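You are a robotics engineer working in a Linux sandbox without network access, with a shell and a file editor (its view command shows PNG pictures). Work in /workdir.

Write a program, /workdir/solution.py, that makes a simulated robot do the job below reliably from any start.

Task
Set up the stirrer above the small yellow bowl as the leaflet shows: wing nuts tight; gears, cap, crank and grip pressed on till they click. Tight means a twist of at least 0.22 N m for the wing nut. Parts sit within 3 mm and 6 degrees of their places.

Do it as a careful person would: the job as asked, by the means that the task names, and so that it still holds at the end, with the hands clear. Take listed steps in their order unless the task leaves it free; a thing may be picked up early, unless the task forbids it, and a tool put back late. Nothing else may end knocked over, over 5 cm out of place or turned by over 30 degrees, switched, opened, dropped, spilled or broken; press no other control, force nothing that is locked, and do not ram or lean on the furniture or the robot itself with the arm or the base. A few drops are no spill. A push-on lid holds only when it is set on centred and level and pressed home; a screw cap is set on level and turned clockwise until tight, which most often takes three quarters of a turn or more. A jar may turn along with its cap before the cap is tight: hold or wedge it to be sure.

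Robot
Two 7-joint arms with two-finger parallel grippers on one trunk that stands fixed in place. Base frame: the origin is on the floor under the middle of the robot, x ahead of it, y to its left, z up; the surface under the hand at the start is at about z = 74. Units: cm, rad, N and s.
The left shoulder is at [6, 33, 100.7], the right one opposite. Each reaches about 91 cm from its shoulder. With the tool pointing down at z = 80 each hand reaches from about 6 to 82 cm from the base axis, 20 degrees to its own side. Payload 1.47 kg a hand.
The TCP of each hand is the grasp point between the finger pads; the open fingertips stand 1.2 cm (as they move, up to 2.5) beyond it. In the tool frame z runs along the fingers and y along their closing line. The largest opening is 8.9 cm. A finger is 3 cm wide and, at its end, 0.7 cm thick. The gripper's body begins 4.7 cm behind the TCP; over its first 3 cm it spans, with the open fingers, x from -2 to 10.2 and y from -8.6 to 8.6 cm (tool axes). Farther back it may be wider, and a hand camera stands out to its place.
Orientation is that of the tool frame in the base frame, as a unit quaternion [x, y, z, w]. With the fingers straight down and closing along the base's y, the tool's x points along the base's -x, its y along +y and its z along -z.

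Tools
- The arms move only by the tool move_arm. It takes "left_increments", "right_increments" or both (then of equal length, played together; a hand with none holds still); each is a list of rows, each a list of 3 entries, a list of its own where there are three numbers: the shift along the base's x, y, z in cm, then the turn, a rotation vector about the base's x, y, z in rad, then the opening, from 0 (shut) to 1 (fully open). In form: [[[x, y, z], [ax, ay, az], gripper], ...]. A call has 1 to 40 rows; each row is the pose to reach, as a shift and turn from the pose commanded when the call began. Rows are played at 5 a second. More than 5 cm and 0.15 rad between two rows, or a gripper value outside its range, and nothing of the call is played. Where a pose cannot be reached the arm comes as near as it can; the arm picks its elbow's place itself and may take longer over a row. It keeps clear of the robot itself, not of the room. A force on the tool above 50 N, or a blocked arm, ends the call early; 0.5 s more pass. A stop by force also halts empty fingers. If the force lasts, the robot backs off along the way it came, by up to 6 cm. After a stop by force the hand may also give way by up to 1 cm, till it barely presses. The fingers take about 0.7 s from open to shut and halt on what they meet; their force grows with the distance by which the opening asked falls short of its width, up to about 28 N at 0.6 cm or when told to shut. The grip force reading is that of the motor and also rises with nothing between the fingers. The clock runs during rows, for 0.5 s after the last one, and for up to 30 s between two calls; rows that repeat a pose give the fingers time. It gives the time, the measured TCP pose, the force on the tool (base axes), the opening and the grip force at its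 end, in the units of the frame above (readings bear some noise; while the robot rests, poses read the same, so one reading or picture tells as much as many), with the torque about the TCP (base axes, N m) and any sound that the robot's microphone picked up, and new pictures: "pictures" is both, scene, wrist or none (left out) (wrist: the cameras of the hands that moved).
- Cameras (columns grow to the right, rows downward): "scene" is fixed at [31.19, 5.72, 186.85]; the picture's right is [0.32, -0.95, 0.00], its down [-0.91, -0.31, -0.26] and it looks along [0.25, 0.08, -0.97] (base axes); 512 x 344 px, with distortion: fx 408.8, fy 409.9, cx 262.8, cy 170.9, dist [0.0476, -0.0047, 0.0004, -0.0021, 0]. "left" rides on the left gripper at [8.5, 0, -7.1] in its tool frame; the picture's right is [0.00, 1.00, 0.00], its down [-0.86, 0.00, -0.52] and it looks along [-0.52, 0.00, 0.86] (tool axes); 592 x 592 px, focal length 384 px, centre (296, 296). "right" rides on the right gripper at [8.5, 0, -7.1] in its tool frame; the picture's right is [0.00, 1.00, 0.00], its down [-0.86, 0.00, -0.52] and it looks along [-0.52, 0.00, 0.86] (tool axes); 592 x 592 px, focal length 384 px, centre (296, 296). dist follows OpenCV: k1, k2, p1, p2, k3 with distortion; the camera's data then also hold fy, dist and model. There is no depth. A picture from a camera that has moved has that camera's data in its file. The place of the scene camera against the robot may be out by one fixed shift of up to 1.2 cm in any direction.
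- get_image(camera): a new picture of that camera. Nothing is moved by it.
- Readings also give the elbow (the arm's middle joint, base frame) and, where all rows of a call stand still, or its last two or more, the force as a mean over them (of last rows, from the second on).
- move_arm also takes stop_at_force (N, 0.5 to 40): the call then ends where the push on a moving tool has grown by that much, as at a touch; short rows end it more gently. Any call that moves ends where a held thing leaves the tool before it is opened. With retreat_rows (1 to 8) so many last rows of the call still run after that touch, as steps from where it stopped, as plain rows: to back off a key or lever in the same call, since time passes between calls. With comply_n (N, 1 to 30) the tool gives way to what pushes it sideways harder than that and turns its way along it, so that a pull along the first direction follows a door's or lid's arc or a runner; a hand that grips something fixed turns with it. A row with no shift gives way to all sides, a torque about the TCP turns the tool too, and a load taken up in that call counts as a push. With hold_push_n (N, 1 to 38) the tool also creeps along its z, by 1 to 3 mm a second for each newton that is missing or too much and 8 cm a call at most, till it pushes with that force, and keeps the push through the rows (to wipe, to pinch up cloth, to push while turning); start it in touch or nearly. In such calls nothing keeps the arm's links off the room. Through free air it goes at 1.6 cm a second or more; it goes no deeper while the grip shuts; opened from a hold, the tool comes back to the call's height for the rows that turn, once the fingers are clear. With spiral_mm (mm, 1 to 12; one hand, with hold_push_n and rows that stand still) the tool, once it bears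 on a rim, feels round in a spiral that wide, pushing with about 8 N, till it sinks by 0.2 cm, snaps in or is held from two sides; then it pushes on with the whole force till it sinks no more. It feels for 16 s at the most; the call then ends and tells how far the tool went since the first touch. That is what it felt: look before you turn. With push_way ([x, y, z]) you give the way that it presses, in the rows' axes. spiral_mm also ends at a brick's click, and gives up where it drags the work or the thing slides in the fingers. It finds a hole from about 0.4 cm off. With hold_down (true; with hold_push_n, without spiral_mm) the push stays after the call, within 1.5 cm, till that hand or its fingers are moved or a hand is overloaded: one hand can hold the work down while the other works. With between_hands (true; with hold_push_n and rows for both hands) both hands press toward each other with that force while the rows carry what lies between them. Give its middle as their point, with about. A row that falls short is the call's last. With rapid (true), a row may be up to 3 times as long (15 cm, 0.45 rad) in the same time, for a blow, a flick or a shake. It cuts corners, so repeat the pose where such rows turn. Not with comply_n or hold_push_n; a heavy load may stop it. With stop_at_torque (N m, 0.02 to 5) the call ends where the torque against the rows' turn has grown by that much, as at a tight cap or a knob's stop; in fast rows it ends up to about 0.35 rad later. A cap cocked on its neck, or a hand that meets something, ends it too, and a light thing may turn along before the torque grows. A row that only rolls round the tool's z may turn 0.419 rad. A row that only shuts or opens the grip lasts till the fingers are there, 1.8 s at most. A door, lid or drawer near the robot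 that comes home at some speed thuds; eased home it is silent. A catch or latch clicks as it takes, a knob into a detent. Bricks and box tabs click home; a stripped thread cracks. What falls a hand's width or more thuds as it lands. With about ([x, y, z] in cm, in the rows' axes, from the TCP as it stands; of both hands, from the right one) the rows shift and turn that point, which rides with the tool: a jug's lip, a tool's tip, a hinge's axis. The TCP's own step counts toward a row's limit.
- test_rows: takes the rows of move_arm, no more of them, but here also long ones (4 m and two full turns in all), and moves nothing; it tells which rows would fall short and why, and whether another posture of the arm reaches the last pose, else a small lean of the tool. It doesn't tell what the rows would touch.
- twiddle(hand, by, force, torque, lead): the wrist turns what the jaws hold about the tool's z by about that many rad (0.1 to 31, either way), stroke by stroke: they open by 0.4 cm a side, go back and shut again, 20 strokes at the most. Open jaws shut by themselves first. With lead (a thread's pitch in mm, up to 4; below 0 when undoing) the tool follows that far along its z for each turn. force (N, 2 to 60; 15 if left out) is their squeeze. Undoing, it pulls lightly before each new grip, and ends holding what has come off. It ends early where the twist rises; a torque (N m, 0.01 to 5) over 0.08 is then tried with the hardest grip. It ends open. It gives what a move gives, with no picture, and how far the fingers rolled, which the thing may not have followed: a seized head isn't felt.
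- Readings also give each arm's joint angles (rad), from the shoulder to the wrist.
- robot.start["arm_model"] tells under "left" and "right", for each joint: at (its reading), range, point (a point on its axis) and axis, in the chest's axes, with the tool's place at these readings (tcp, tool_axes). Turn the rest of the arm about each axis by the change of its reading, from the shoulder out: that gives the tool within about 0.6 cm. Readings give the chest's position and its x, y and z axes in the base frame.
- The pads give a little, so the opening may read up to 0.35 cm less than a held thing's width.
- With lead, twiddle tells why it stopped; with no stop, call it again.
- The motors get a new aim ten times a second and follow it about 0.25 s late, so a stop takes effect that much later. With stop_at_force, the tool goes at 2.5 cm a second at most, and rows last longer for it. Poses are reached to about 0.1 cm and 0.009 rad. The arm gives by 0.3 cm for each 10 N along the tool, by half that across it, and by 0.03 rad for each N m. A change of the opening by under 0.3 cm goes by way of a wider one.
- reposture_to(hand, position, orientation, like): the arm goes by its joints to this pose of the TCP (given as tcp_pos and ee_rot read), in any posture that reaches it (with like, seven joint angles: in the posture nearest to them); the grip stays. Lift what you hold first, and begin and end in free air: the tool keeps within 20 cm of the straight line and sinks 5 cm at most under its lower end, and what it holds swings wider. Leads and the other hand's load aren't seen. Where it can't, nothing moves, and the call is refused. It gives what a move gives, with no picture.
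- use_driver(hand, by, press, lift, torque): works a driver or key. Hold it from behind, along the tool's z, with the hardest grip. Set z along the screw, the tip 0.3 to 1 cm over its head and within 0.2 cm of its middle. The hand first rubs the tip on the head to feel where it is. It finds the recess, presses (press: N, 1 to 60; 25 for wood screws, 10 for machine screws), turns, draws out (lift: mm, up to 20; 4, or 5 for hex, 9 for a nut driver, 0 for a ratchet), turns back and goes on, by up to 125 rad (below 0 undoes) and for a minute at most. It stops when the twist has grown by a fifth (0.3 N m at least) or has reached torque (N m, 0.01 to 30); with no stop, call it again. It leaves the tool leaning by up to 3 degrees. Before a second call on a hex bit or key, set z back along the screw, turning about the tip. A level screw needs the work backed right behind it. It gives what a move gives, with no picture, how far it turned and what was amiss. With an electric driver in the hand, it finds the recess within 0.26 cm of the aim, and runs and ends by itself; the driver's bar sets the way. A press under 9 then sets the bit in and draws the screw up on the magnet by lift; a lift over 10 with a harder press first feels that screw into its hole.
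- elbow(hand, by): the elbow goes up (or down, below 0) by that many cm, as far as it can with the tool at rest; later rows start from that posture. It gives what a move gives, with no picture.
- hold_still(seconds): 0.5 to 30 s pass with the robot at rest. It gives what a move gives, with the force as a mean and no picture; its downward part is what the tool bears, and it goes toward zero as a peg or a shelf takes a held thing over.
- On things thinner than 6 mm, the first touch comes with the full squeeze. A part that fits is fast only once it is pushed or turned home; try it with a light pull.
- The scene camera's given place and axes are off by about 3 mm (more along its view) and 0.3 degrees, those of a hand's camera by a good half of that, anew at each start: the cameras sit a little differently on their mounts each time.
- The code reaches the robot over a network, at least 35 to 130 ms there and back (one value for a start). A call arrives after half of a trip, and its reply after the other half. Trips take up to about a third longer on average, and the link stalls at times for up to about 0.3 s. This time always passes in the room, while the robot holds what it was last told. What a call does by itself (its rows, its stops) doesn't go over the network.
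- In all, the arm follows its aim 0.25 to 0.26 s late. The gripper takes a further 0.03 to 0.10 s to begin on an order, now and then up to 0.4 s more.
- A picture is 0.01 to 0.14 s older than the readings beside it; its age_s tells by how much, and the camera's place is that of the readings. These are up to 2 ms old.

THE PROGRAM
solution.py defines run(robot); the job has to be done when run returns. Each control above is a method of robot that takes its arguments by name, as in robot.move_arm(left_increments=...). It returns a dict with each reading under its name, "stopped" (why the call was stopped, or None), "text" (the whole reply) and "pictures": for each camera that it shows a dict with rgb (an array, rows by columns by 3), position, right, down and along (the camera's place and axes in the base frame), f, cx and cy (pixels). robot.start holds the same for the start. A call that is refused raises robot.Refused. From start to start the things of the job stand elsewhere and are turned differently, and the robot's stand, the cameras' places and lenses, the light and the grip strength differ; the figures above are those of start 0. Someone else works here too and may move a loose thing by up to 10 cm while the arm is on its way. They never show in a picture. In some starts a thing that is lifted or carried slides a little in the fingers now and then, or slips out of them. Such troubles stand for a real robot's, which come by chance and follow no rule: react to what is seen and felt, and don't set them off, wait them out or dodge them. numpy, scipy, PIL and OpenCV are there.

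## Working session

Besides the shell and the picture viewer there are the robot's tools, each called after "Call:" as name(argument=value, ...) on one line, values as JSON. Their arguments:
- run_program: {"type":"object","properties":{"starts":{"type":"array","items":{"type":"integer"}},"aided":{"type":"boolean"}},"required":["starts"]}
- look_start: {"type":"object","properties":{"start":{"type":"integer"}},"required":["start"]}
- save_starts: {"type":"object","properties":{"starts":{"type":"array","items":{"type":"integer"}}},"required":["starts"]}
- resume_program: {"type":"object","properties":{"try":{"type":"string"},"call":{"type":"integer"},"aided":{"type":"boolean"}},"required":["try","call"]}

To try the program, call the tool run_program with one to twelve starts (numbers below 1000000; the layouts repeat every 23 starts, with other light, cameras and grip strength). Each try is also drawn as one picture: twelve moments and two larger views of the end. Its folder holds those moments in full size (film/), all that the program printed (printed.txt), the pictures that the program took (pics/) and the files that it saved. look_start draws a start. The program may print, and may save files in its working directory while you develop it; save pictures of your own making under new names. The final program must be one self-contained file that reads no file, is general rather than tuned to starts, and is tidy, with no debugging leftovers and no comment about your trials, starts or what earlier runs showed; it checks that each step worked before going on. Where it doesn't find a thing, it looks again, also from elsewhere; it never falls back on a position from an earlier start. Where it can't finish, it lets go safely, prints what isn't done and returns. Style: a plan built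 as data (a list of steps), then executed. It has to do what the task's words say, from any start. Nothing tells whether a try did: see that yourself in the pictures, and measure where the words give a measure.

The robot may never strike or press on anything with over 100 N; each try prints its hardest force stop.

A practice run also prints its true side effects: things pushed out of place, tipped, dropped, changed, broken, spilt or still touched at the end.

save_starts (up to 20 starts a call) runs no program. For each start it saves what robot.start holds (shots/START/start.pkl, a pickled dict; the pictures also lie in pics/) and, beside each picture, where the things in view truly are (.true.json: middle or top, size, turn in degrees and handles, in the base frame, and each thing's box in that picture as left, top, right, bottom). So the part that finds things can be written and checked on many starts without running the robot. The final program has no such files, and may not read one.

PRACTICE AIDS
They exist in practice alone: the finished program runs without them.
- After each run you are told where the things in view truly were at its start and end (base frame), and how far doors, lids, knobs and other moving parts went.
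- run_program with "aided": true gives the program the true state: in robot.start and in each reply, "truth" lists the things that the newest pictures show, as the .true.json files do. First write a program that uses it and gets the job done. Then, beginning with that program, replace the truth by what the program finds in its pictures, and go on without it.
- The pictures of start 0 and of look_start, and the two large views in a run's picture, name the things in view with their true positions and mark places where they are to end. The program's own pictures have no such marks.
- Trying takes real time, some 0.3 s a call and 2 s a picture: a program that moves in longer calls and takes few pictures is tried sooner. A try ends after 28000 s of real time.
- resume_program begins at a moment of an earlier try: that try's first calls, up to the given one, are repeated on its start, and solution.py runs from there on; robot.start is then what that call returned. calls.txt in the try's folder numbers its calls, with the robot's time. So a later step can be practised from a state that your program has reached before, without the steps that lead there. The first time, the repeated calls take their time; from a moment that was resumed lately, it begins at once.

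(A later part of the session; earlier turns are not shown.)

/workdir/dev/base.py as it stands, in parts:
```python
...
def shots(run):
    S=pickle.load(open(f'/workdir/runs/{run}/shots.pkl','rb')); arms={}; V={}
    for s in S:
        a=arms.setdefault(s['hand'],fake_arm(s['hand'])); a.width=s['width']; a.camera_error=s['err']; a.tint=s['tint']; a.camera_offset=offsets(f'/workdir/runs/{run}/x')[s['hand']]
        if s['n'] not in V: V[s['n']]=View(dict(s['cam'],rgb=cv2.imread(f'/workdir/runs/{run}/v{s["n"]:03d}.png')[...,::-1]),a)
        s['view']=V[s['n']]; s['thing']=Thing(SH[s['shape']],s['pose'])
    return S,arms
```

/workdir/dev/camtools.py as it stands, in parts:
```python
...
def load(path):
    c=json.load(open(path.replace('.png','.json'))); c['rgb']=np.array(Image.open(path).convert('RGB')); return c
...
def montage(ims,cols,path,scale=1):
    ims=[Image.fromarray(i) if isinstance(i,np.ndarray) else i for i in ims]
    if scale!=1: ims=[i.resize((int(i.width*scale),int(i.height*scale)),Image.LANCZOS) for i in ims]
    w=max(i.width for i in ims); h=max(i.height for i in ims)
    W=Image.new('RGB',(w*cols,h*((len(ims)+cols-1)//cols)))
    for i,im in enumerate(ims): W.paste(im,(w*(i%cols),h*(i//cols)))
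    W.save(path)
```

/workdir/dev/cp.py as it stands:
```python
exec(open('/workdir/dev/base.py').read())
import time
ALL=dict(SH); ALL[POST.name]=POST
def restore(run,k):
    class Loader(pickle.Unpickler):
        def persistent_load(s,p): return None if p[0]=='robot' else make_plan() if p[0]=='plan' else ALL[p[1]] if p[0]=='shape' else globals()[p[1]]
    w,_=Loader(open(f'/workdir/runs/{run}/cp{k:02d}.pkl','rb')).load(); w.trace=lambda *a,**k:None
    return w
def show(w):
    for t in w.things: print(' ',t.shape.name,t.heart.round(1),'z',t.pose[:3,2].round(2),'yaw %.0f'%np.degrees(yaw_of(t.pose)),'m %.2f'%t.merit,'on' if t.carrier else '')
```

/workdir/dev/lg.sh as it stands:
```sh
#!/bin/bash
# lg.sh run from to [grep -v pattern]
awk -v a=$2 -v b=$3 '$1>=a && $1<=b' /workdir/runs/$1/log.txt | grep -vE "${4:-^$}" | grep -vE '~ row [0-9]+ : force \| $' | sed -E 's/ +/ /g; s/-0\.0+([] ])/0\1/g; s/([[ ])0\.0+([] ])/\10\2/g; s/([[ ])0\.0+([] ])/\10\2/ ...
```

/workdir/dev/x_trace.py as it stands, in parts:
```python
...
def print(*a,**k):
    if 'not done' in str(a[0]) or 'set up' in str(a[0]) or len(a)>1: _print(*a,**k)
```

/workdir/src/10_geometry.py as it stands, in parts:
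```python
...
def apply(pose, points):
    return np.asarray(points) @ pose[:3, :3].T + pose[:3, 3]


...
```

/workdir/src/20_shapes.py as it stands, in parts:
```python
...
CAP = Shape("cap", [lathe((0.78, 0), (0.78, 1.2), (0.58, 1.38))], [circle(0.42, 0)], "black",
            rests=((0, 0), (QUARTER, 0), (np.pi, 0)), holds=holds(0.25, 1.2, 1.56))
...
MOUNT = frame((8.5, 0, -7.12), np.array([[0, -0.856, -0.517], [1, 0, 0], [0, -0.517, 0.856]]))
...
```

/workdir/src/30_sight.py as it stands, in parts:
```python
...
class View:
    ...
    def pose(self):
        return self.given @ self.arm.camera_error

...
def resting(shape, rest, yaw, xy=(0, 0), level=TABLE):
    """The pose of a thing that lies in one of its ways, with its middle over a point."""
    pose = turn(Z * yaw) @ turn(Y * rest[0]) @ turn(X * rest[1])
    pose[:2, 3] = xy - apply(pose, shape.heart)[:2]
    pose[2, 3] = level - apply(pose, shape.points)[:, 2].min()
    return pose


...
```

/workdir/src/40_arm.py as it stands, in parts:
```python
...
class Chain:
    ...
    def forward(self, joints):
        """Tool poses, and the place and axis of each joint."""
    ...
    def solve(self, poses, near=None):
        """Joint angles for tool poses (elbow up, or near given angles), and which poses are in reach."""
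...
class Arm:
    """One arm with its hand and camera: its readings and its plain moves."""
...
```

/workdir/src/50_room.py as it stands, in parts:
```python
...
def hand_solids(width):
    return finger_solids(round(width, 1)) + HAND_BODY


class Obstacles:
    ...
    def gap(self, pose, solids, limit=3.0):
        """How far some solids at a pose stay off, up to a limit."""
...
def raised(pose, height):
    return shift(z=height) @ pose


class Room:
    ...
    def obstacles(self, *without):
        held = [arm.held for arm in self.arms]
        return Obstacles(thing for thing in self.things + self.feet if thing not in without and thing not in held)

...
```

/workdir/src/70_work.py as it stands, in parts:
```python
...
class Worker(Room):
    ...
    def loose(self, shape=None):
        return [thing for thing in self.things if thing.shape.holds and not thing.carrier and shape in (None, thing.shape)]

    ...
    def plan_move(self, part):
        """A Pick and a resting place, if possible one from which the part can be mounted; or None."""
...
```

View /workdir/runs/028_start128/film.png

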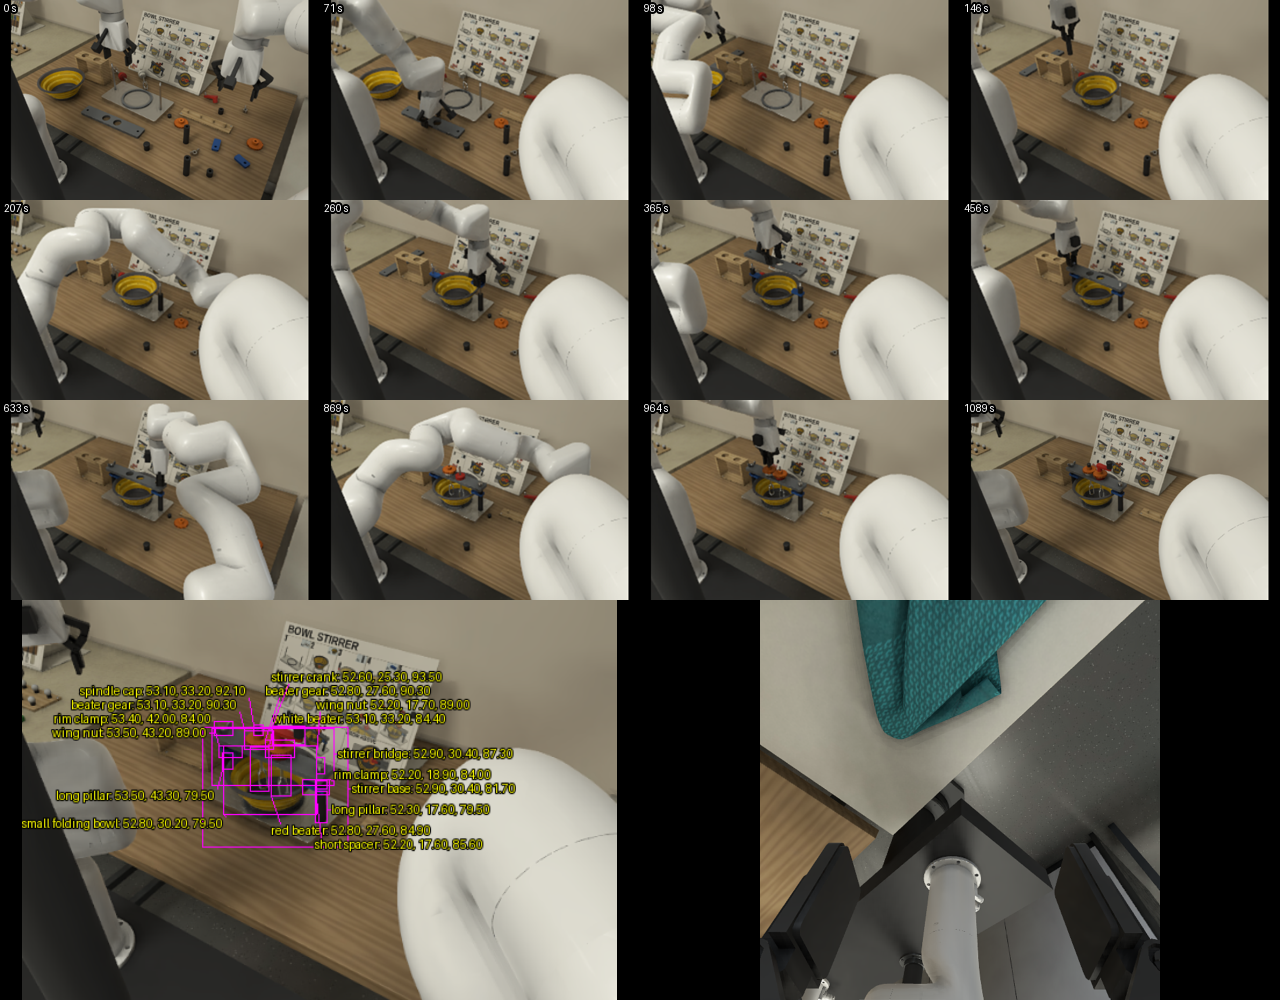

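```bash
cd /workdir; export OMP_NUM_THREADS=1 OPENBLAS_NUM_THREADS=1; cat > /tmp/t2.py <<'EOF'
exec(open('/workdir/dev/cp.py').read())
w=restore('028_start125',14); part=w.loose(CAP)[0]; part.pose=resting(CAP,(np.pi,0),0,(35.4,8.5))
pick,stop=w.plan_move(part); r=pick.reach
print(pick.arm.name,r.pose[:3,3].round(1),r.hover[:3,3].round(1),'z',r.hover[:3,2].round(2),'x',r.hover[:3,0].round(2),r.joints.round(2))
print(pick.arm.chain.forward(r.joints[None])[1][0].round(0)); print('cam',apply(r.hover,MOUNT[:3,3]).round(1))
for s in hand_solids(8.88)[-4:]: print(apply(r.hover,s.points).min(0).round(1),apply(r.hover,s.points).max(0).round(1))
S=pickle.load(open('/workdir/runs/028_start128/shots.pkl','rb')); s=[s for s in S if s['n']==49][0]; print(s['tool'].round(2))
w=restore('028_start128',10); q,ok=w.left.chain.solve(s['tool']); print(q.round(2),ok); print(w.left.chain.forward(q)[1][0].round(0))
print(open('/workdir/runs/028_start128/pics/000_scene.json').read()[:400])
EOF
python /tmp/t2.py; cp runs/028_start125/film/10_907s.png /tmp/a.png; python - <<'EOF'
import cv2,numpy as np
a=[cv2.imread(p) for p in ('/workdir/runs/028_start125/film/10_907s.png','/workdir/runs/028_start125/film/03_134s.png','/workdir/runs/028_start128/pics/000_scene.png','/workdir/runs/028_start128/film/00_0s.png')]
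print([x.shape for x in a]); a=[cv2.resize(x,(640,430)) for x in a]; cv2.imwrite('/workdir/pics/a.png',np.vstack([np.hstack(a[:2]),np.hstack(a[2:])]))
EOF
```

```text
right [35.8  7.7 76.7] [39.8  0.8 80.8] z [-0.44  0.77 -0.46] x [-0.23  0.4   0.89] [ 0.29  0.51  0.09  2.11  1.16  1.2  -2.58]
[[  6. -33. 101.]
 [  6. -33. 101.]
 [ 20. -29. 126.]
 [ 24. -27. 124.]
 [ 46. -18.  98.]
 [ 46. -18.  98.]
 [ 51. -18.  92.]]
cam [41.  -1.3 91.7]
[ 37.5 -15.8  81.1] [52.5  0.3 91.8]
[ 42.7 -12.3  79.4] [48.5 -5.9 84.1]
[38.8 -8.6 88.6] [45.9  1.1 94.7]
[ 42.3 -26.   83.6] [57.8 -7.7 99.3]
[[-0.09 -0.25 -0.96 36.2 ]
 [-0.01  0.97 -0.25 -3.35]
 [ 1.   -0.01 -0.09 86.62]
 [ 0.    0.    0.    1.  ]]
[[ 0.37  1.01  0.14  1.29  0.78  2.04 -2.5 ]] [ True]
[[  6.  33. 101.]
 [  6.  33. 101.]
 [ 29.  24. 116.]
 [ 31.  22. 112.]
 [ 58.   7.  95.]
 [ 58.   7.  95.]
 [ 60.   3.  89.]]
{"position": [-21.44, -29.4, 149.39], "right": [0.5207, -0.8537, 0.0], "down": [-0.5287, -0.3225, -0.7852], "along": [0.6703, 0.4088, -0.6193], "f": 461.8, "cx": 262.8, "cy": 170.9, "fy": 463.0, "dist": [0.0476, -0.0047, 0.0004, -0.0021, 0], "model": "radial", "age_s": 0.118}
[(400, 640, 3), (400, 640, 3), (344, 512, 3), (400, 640, 3)]
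```

View /workdir/pics/a.png

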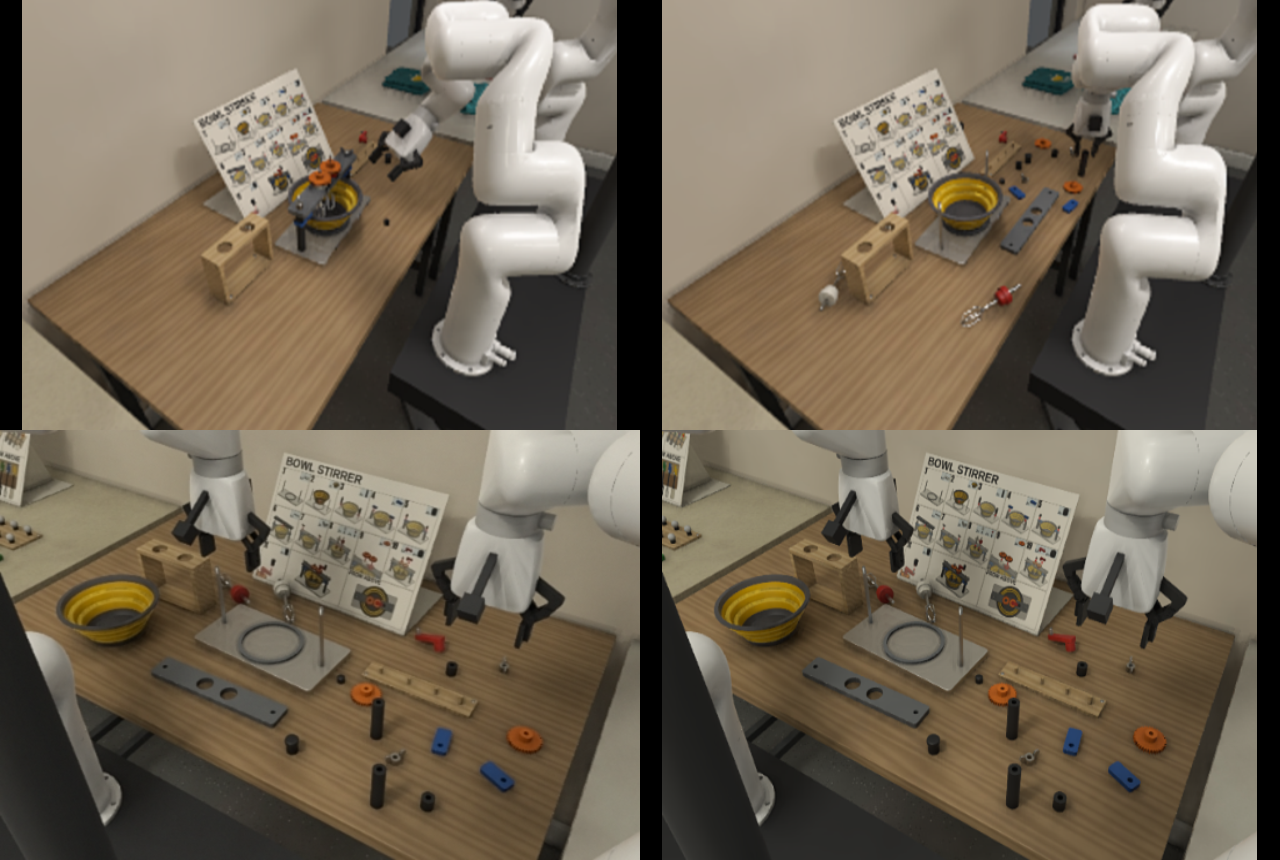

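```bash
cd /workdir; export OMP_NUM_THREADS=1 OPENBLAS_NUM_THREADS=1; cat > /tmp/t2.py <<'EOF'
exec(open('/workdir/dev/cp.py').read())
w=restore('028_start125',14); part=w.loose(CAP)[0]; part.pose=resting(CAP,(np.pi,0),0,(35.4,8.5))
pick,stop=w.plan_move(part); r=pick.reach; O=w.obstacles()
print([round(float(O.gap(raised(r.hover,h),hand_solids(8.88))),1) for h in range(0,16)])
# the arms over the start's scene picture
st=pickle.load(open('/workdir/shots/0/start.pkl','rb'))
ims=[]
for s in 202,205,209,213:
    st=pickle.load(open(f'/workdir/shots/{s}/start.pkl','rb')); P=st['pictures']['scene']; im=cv2.resize(np.array(P['rgb'],np.uint8),None,fx=1.5,fy=1.5)
    R=np.array([P[k] for k in('right','down','along')]); pr=lambda p:tuple((((R@(p-P['position']))[:2]/(R@(p-P['position']))[2]*P['f']+(P['cx'],P['cy']))*1.5).astype(int).tolist())
    for n in 'left','right':
        a=Arm(types.SimpleNamespace(start=st),n); _,pts,ax=a.chain.forward(a.joints[None]); pts,ax=pts[0],ax[0]
        for i in range(6): cv2.line(im,pr(pts[i]),pr(pts[i+1]),(0,255,0),1)
        for i in 3,5: cv2.line(im,pr(pts[i]),pr(pts[i]+10*ax[i]),(255,0,0),2); cv2.line(im,pr(pts[i]),pr(pts[i]-10*ax[i]),(0,0,255),2)
    ims.append(im); print(np.round(P['position']))
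montage(ims,2,'/workdir/pics/a.png',1)
EOF
python /tmp/t2.py;  dev/lg.sh 028_start137 320 500 '   T ' | head -20; dev/lg.sh 028_start122 960 1300 '   T |sunk' | head -30
```

```text
[1.8, 1.7, 1.0, 1.0, 1.2, 1.5, 1.8, 2.1, 2.4, 2.6, 2.9, 3.0, 3.0, 3.0, 3.0, 3.0]
[-10. 115. 162.]
[ -8. -36. 149.]
[-12. -40. 157.]
[ 13.  83. 159.]
325 DROP left spacer [58.9 9.8 85.0]
334 search 20 
334 !! dropped on purpose
334 route .1 spacer left True hold 0 cost .06 steep 0 open 4.2 at [54.9 -11.1 74.0]
339 hover spacer d[-.03 -.03 0][0 0 0] edge .72 col .89 #28
345 closed spacer w 2.16 F[.3 -.4 .2]
345 anchor spacer d[0 -.02 0][0 0 0] edge .67 col .90 #29
351 held spacer d[0 0 .02][0 0 0] edge .48 col .90 #30
351 stirrer .63 300 [-.01 .01 -0. -.01]
351 carrier tips d[.01 0 0][0 0 0] edge .52 #30
354 above spacer d[-.03 -.04 -.06][-.3 .1 -.2] w 2.16 F[0 -.5 -.6]
356 sunk spacer d[.07 -.01 0][.3 -.3 .2] w 2.16 F[0 .3 .2]
358 sunk spacer d[0 .04 .04][-.3 0 -.2] w 2.16 F[.2 -.6 -.4]
361 sunk spacer d[-.10 -.06 .04][.1 0 .2] w 2.16 F[.2 .4 -.5]
365 stirrer .60 260 [-.02 .02 -0. -0. ]
365 mounted spacer d[0 -.07 -.01][-.2 0 0] edge .71 col .83 #31
365 carrier tips d[.02 0 0][0 0 0] edge .54 #31
365 == cp06 call 211 right spacer
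370 search 20 
380 search 20 
962 stirrer .35 545 [-.01 .01 0. 0. ]
962 mounted crank d[-.06 -.01 .05][-.6 -.4 1.7] edge .14 col .40 #72
962 carrier tips d[0 0 0][0 0 0] edge 0 #72
962 carrier tips d[.02 -.08 0][0 0 0] edge .12 #72
962 == cp16 call 502 grip
962 route .1 grip left True hold 0 cost .06 steep 0 open 4.5 at [49.6 -6.4 74.0]
972 hover grip d[.03 .07 0][0 0 0] edge .72 col .77 #73
977 closed grip w 2.47 F[-.1 -.2 .1]
977 anchor grip d[.01 .02 0][0 0 0] edge .63 col .82 #74
981 held grip d[-.02 0 0][0 0 0] edge .60 col .61 #75
981 turned crank d[-.29 .01 .01][0 -.1 -13.5] edge .23 col .33 #75
981 stirrer .37 741 [ .05 -.12 0. -0. ]
981 carrier tips d[-.01 .02 0][0 0 0] edge .07 #75
987 above grip d[.04 .06 .01][.4 -.2 0] w 2.47 F[1.2 .3 .3]
995 pressed 10 grip d[.15 -.35 -.59][-.7 -.6 -.1] w 2.47 F[.7 -2.4 6.7]
997 pressed 14 grip d[.07 -.37 -1.97][-.8 -.3 -.1] w 2.45 F[.1 -3.0 6.6]
1002 held grip d[-.02 .05 -.05][0 0 0] edge .72 col .91 #76
1002 turned crank d[0 -.04 0][0 0 .9] edge .12 col .21 #76
1002 stirrer .43 550 [ .01 .01 -0. 0. ]
1002 carrier tips d[.01 .02 0][0 0 0] edge .11 #76
1007 above grip d[-.10 -.02 .07][0 -.1 -.2] w 2.45 F[.4 .3 -.1]
1015 !! the grip does not go on
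1019 held grip d[-.04 .04 0][0 0 0] edge .77 col .83 #77
1023 down grip d[.07 .02 -.01][.1 0 .4] w 2.45 F[.2 .6 .6]
1026 route .1 grip left True hold 0 cost .01 steep 0 open 4.5 at [35.0 -6.0 74.0]
1028 hover grip d[.09 -.08 0][0 0 0] edge .69 col .84 #78
1033 closed grip w 2.44 F[0 -.1 -.2]
1033 anchor grip d[-.02 .03 0][0 0 0] edge .61 col .83 #79
1038 held grip d[.02 -.03 .01][0 0 0] edge .67 col .56 #80
1038 turned crank d[.10 .01 0][0 0 -25.9] edge .10 col .52 #80
```

View /workdir/pics/a.png

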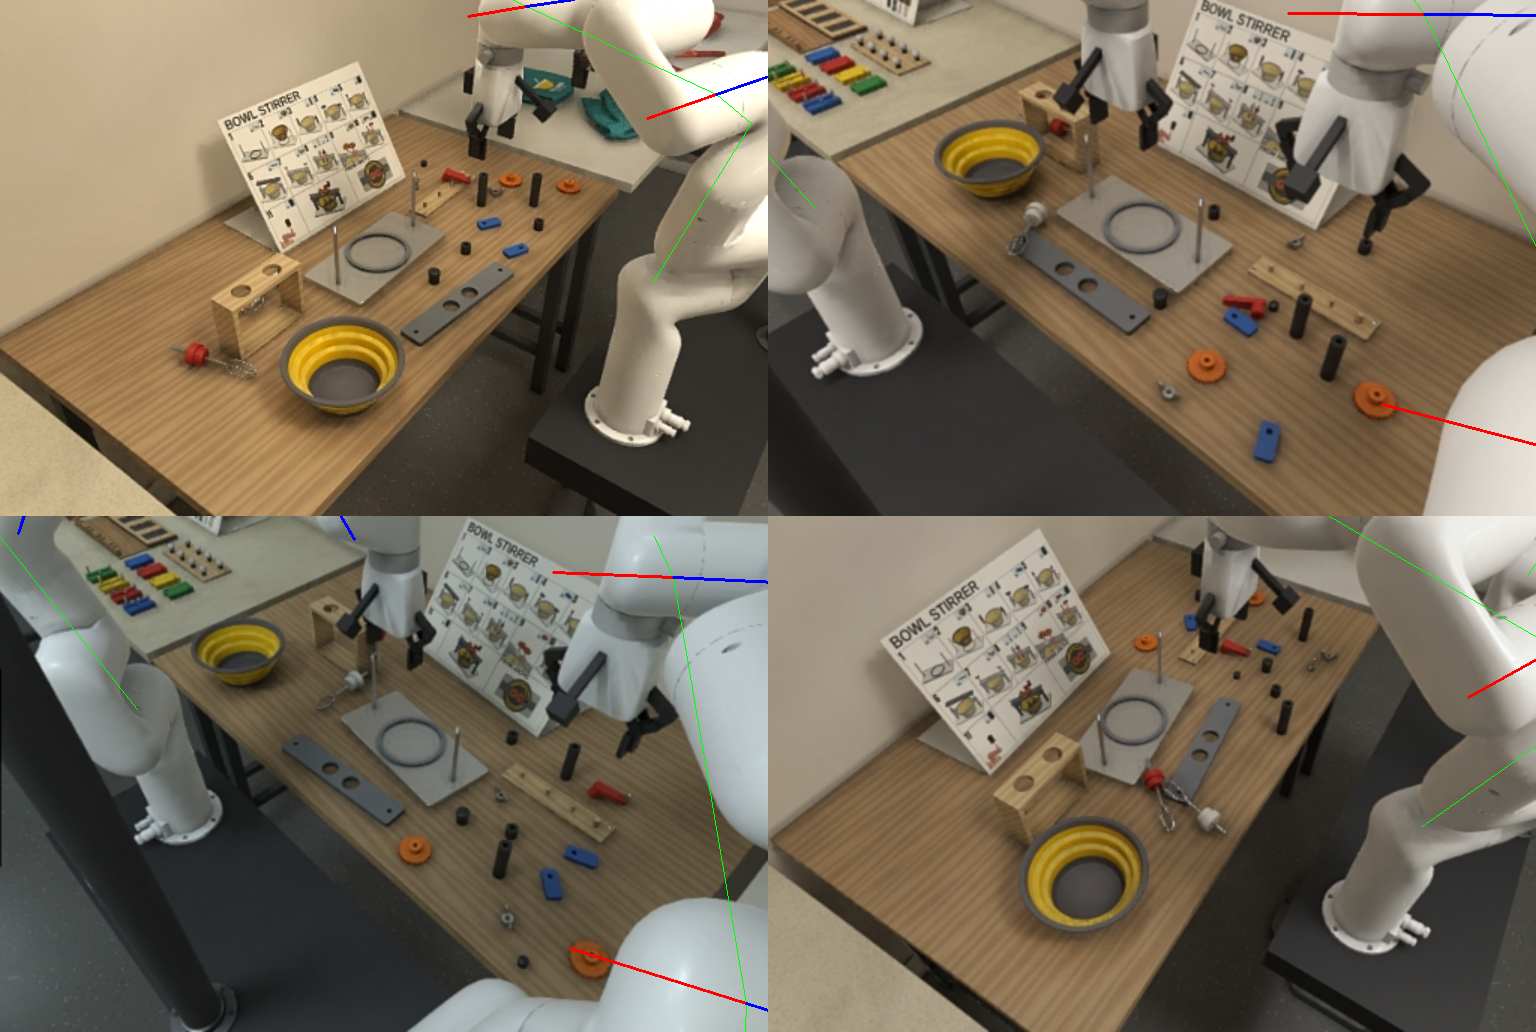

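```bash
cd /workdir; cp -r src src_old8; wc -l src/*.py; cat src/00_head.py src/10_geometry.py
```

```text
    12 src/00_head.py
   140 src/10_geometry.py
   208 src/20_shapes.py
   520 src/30_sight.py
   183 src/40_arm.py
   252 src/50_room.py
   210 src/60_grasps.py
   735 src/70_work.py
    33 src/80_plan.py
  2293 total
"""Sets up the bowl stirrer as its leaflet shows."""

import functools
import itertools
import math
from dataclasses import dataclass, field

import cv2
import numpy as np
from scipy.spatial import ConvexHull, cKDTree
from scipy.spatial.transform import Rotation

# ---------------------------------------------------------------- geometry

X, Y, Z = np.eye(3)
TABLE = 74.0


def unit(vector):
    return np.asarray(vector, float) / np.linalg.norm(vector)


def frame(position=(0, 0, 0), rotation=np.eye(3)):
    pose = np.eye(4)
    pose[:3, :3], pose[:3, 3] = rotation, position
    return pose


def shift(x=0.0, y=0.0, z=0.0):
    return frame((x, y, z))


def turn(vector):
    return frame(rotation=Rotation.from_rotvec(vector).as_matrix())


def inverse(pose):
    return np.linalg.inv(pose)


def turned_about(axis, angle):
    """The move that turns things about a frame's z."""
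    return axis @ turn(Z * angle) @ inverse(axis)


def apply(pose, points):
    return np.asarray(points) @ pose[:3, :3].T + pose[:3, 3]


def rotation_vector(pose):
    return Rotation.from_matrix(pose[:3, :3]).as_rotvec()


def difference(new, old):
    """Shift and turn, in the base's axes, that lead from one pose to another."""
    return np.r_[new[:3, 3] - old[:3, 3], rotation_vector(new[:3, :3] @ old[:3, :3].T)]


def moved(pose, step):
    """The pose after a shift and a turn about its own origin, in the base's axes."""
    return frame(pose[:3, 3] + step[:3], turn(step[3:])[:3, :3] @ pose[:3, :3])


def alike(one, other, margin=1.5):
    """Whether two poses are within a margin in cm, with turns counted at 12 cm."""
    return np.linalg.norm(difference(one, other) * (1, 1, 1, 12, 12, 12)) < margin


def yaw_of(pose):
    return math.atan2(pose[1, 0], pose[0, 0])


def wrap(angle, period=2 * np.pi):
    return (angle + period / 2) % period - period / 2


def inset(points, borders):
    """How far each point lies within some straight borders, seen from above."""
    return -(np.asarray(points)[..., :2] @ borders[:, :2].T + borders[:, 2]).max(-1)


def circle(radius, z, x=0.0, y=0.0):
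    angles = np.linspace(0, 2 * np.pi, 24 if radius < 2 else 60, endpoint=False)
    radius *= 1 + angles[1] ** 2 / 12
    return np.c_[x + radius * np.cos(angles), y + radius * np.sin(angles), np.full_like(angles, z)]


def rounded(x0, x1, half, corner, z):
    """Outline of a rectangle with round corners."""
    angles = np.linspace(0, np.pi / 2, 4)
    centres = [(x1 - corner, half - corner), (x0 + corner, half - corner),
               (x0 + corner, corner - half), (x1 - corner, corner - half)]
    return np.array([(x + corner * np.cos(a + k * np.pi / 2), y + corner * np.sin(a + k * np.pi / 2), z)
                     for k, (x, y) in enumerate(centres) for a in angles])


def corners(xs, ys, zs):
    return np.array(list(itertools.product(xs, ys, zs)), float)


class Solid:
    """The convex hull of some points."""

    def __init__(self, *groups):
        points = np.vstack(groups)
        hull = ConvexHull(points)
        self.points = points[hull.vertices]
        self.faces = points[hull.simplices]
        self.planes = np.unique(hull.equations.round(5), axis=0)
        self.centre = (points.min(0) + points.max(0)) / 2
        self.radius = np.linalg.norm(points - self.centre, axis=1).max()

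    def distance(self, points):
        return (points @ self.planes[:, :3].T + self.planes[:, 3]).max(-1)

    def hides(self, eye, points, margin):
        """Which of the points cannot be seen from the eye."""
        rays = points - eye
        nearest = np.clip(rays @ (self.centre - eye) / (rays ** 2).sum(1), 0, 1)[:, None] * rays + eye
        hidden = np.linalg.norm(nearest - self.centre, axis=1) < self.radius + margin
        if hidden.any():
            outside = self.planes[:, :3] @ eye + self.planes[:, 3] - margin
            rate = rays[hidden] @ self.planes[:, :3].T + 1e-9
            when = -outside / rate
            enter = np.where(rate < 0, when, 0).max(1)
            hidden[hidden] = enter < np.minimum(np.where(rate > 0, when, 1).min(1), 1)
        return hidden

    def surface(self, spacing):
        """Points spread over the surface."""
        points = []
        for a, b, c in self.faces:
            n = int(max(np.linalg.norm([b - a, c - a, c - b], axis=1)) / spacing) + 1
            i, j = np.nonzero(np.add.outer(np.arange(n + 1), np.arange(n + 1)) <= n)
            points.append(a + np.outer(i / n, b - a) + np.outer(j / n, c - a))
        points = np.vstack(points)
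        return points[np.unique((points / spacing).round(), axis=0, return_index=True)[1]]


def lathe(*profile, x=0.0):
    """A solid of revolution from pairs of radius and height."""
    return Solid(*[circle(radius, z, x) for radius, z in profile])


def slab(x0, x1, half, corner, z0, z1):
    return Solid(rounded(x0, x1, half, corner, z0), rounded(x0, x1, half, corner, z1))


def box(xs, ys, zs):
    return Solid(corners(xs, ys, zs))
```

```bash
cd /workdir; cat src/40_arm.py
```

```text
# ---------------------------------------------------------------- the arms

DOWN = frame(rotation=np.diag([-1.0, 1.0, -1.0]))
STILL = [np.zeros(6)]
PARKED = np.array([30, 60, TABLE + 34])     # the left hand's place of rest; the right one's is opposite


def pointing(yaw, pitch=0.0):
    """The tool down, pitched away from its camera, and turned; at yaw 0 the camera is on the -x side."""
    return turn(Z * yaw) @ turn(-Y * pitch) @ DOWN


class Trouble(Exception):
    """A step did not go as planned; it may be tried again."""


class Chain:
    """An arm's kinematics, for many postures at once."""

    def __init__(self, start, name):
        model = start["arm_model"][name]
        axes, origin = np.array(start["chest axes"]).T, np.array(start["chest position"])
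        self.zero, self.limits = np.array(model["at"]), np.array(model["range"])
        self.points = np.array(model["point"]) @ axes.T + origin
        self.axes = np.array([unit(axes @ axis) for axis in model["axis"]])
        self.points[6] += self.axes[6] * (self.axes[6] @ (self.points[5] - self.points[6]))
        self.tool = frame(axes @ model["tcp"] + origin, axes @ np.array(model["tool_axes"]).T)
        self.roll_sense = np.sign(self.axes[6] @ self.tool[:3, 2])
        self.cross = [np.cross(np.eye(3), axis) for axis in self.axes]
        self.side = np.sign(self.points[0, 1])

    def elbow_room(self, joint_points):
        """How much nearer the elbow and the wrist might come to the other arm as it rests, seen from above."""
        shoulder, hand = self.points[0, :2] * (1, -1), PARKED[:2] * (1, -self.side)
        points = joint_points[..., 3:, :2] - shoulder
        along = np.clip(points @ (hand - shoulder) / np.sum((hand - shoulder) ** 2), 0, 1)
        return np.linalg.norm(points - along[..., None] * (hand - shoulder), axis=-1).min(-1) - 21

    def forward(self, joints):
        """Tool poses, and the place and axis of each joint."""
        rotation, offset = np.tile(np.eye(3), (len(joints), 1, 1)), np.zeros((len(joints), 3))
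        points, axes = [], []
        for point, axis, cross, angle in zip(self.points, self.axes, self.cross, (joints - self.zero).T):
            points.append(rotation @ point + offset)
            axes.append(rotation @ axis)
            angle = angle[:, None, None]
            rotation = rotation @ (np.eye(3) + np.sin(angle) * cross + (1 - np.cos(angle)) * (cross @ cross))
            offset = points[-1] - rotation @ point
        poses = np.tile(np.eye(4), (len(joints), 1, 1))
        poses[:, :3, :3], poses[:, :3, 3] = rotation, offset
        return poses @ self.tool, np.stack(points, 1), np.stack(axes, 1)

    def solve(self, poses, near=None):
        """Joint angles for tool poses (elbow up, or near given angles), and which poses are in reach."""
        poses = np.reshape(poses, (-1, 4, 4))
        rest = np.tile([0, 0.1, 0, 1.9, 0, 1.3, 0], (len(poses), 1))
        wrist = poses[:, :3, 3] - 24.7 * poses[:, :3, 2] - self.points[0]
        rest[:, 0] = np.arctan2(wrist[:, 1], wrist[:, 0]) * self.axes[0, 2]
        if near is None:
            joints = rest.copy()
            left = np.swapaxes(self.forward(joints)[0][:, :3, :3], 1, 2) @ poses[:, :3, :3]
            joints[:, 6] = self.roll_sense * np.arctan2(left[:, 1, 0] - left[:, 0, 1], left[:, 0, 0] + left[:, 1, 1])
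        else:
            joints = np.array(np.broadcast_to(near, rest.shape))
        for count in range(32 if near is None else 16):
            now, points, axes = self.forward(joints)
            spin = Rotation.from_matrix(poses[:, :3, :3] @ np.swapaxes(now[:, :3, :3], 1, 2)).as_rotvec()
            miss = np.c_[(poses - now)[:, :3, 3] / 30, spin]
            columns = np.concatenate([np.cross(axes, now[:, None, :3, 3] - points) / 30, axes], 2)
            jacobian = np.swapaxes(columns, 1, 2)
            step = (rest - joints) * (0.1, 0, 0.4, 0, 0.15, 0, 0) * (near is None and count < 22)
            wanted = miss[..., None] - jacobian @ step[..., None]
            step += (columns @ np.linalg.solve(jacobian @ columns + 1e-3 * np.eye(6), wanted))[..., 0]
            joints += step / np.maximum(1, np.abs(step).max(1, keepdims=True) / 0.35)
            joints[:, :6] = np.clip(joints[:, :6], self.limits[:6, 0] + 0.1, self.limits[:6, 1] - 0.1)
            joints[:, [3, 5]] = np.maximum(joints[:, [3, 5]], (0.6, 0.25))
        if near is None:
            joints[:, 6] = wrap(joints[:, 6])
        within = (np.linalg.norm(miss, axis=1) < 2e-3) & (np.abs(joints[:, 6]) < self.limits[6, 1] - 0.12)
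        return joints, within & (self.elbow_room(points) > 3)


class Arm:
    """One arm with its hand and camera: its readings and its plain moves."""

    def __init__(self, robot, name):
        self.robot, self.name = robot, name
        self.chain = Chain(robot.start, name)
        self.camera_error, self.camera_offset, self.tint = np.eye(4), np.zeros(3), (0.2, -0.33)
        self.held, self.grasp = None, None
        self.shunned, self.snapped = [], False
        self.note(robot.start)
        self.opening = self.width
        self.camera_offset = View(robot.start["pictures"][name], self).tool[:3, 3] - self.pose[:3, 3]

    def note(self, reply):
        reading = {key[len(self.name) + 1:]: value for key, value in reply.items() if key.startswith(self.name)}
        self.pose = frame(reading["tcp_pos"], Rotation.from_quat(reading["ee_rot"]).as_matrix())
        self.commanded = self.pose
        self.joints, self.width = np.array(reading["joint angles"]), reading["gripper_width"]
        self.force = np.array(reading.get("mean force", reading["ft_force"]))
        self.torque = np.array(reading["wrist_torque"])
        self.stopped = reply["stopped"]
        self.snapped |= any(sound in reply["text"].partition("heard:")[2] for sound in ("snap", "click"))
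        if self.held:
            self.held.pose = self.pose @ inverse(self.grasp)

    def play(self, steps, opening=None, **options):
        """Plays rows, each a shift and a turn from the commanded pose, with one opening in cm or one for each."""
        openings = np.broadcast_to(self.opening if opening is None else opening, len(steps))
        self.opening, last = openings[-1], moved(self.commanded, steps[-1])
        rows = [[step[:3].tolist(), step[3:].tolist(), float(min(width / FULL_WIDTH, 1))]
                for step, width in zip(steps, openings)]
        self.note(self.robot.move_arm(**{self.name + "_increments": rows}, **options))
        miss = (last - self.pose)[:3, 3]
        if not self.stopped:    # the motors move in steps, so most of a small miss does not last
            self.commanded = frame(0.65 * miss * (np.abs(miss) < 0.2)) @ self.pose

    def follow(self, poses, opening=None, **options):
        self.play([difference(pose, self.commanded) for pose in poses], opening, **options)

    def glide(self, goal, pace=3.0, opening=None, rest=1, **options):
        """Goes straight to a pose, by at most pace cm a row, easing in and out."""
        step = difference(goal, self.commanded)
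        count = int(min(36, max(np.linalg.norm(step[:3]) / pace, np.linalg.norm(step[3:]) / 0.1))) + 1
        shares = np.arange(1, count + 1) / count
        shares -= 0.4 * np.sin(2 * np.pi * shares) / (2 * np.pi)
        self.play(np.outer(np.r_[shares, np.ones(rest)], step), opening, **options)

    def aim(self, goal, **options):
        """Goes to a pose and takes up what is left of the way."""
        self.glide(goal, **options)
        for _ in range(2):
            if not self.stopped and np.linalg.norm(difference(goal, self.pose) * (1, 1, 0.5, 12, 12, 12)) > 0.12:
                self.glide(goal)

    def set_width(self, width):
        self.play(STILL, width)

    def sweep(self, postures):
        """Takes the tool, at an even and moderate speed, along the path that it has in some postures."""
        poses = self.chain.forward(postures)[0]
        steps = np.array([difference(new, old) for old, new in zip(poses, poses[1:])]).reshape(-1, 2, 3)
        ends = np.r_[0, np.cumsum((np.linalg.norm(steps, axis=2) / (4.2, 0.125)).max(1) + 1e-6)]
        calls = int(ends[-1] / 36) + 1
        rows = np.arange(int(ends[-1] / calls) + 3)
        shares = np.cumsum(np.minimum(np.minimum(rows + 1, len(rows) - rows), 3))
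        for call in range(calls):
            along = (call + shares / shares[-1]) * ends[-1] / calls
            poses = self.chain.forward(np.array([np.interp(along, ends, angles) for angles in postures.T]).T)[0]
            self.follow(poses)
            self.check_way()
            if not self.is_at(poses[-1]):
                return

    def swing(self, goal, joints):
        """Goes to a pose by the joints, or else along the tool's path on that way."""
        orientation = Rotation.from_matrix(goal[:3, :3]).as_quat()
        try:
            self.note(self.robot.reposture_to(hand=self.name, position=goal[:3, 3].tolist(),
                                              orientation=orientation.tolist(), like=joints.tolist()))
        except self.robot.Refused:
            self.sweep(np.linspace(self.joints, joints, 30))
        self.check_way()

    def is_at(self, goal):
        return alike(goal, self.pose, 1.2)

    @property
    def slipped(self):
        return bool(self.held) and (self.width < 0.25 or "left the tool" in (self.stopped or ""))

    def check_way(self):
        """Raises Trouble if the last move was stopped or the load is gone."""
        if self.slipped:
            raise Trouble(f"the {self.held.shape.name} slipped out")
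        if self.stopped:
            raise Trouble(f"the {self.name} arm was stopped: {self.stopped}")

    def picture(self):
        return View(self.robot.get_image(camera=self.name)["pictures"][self.name], self)
```

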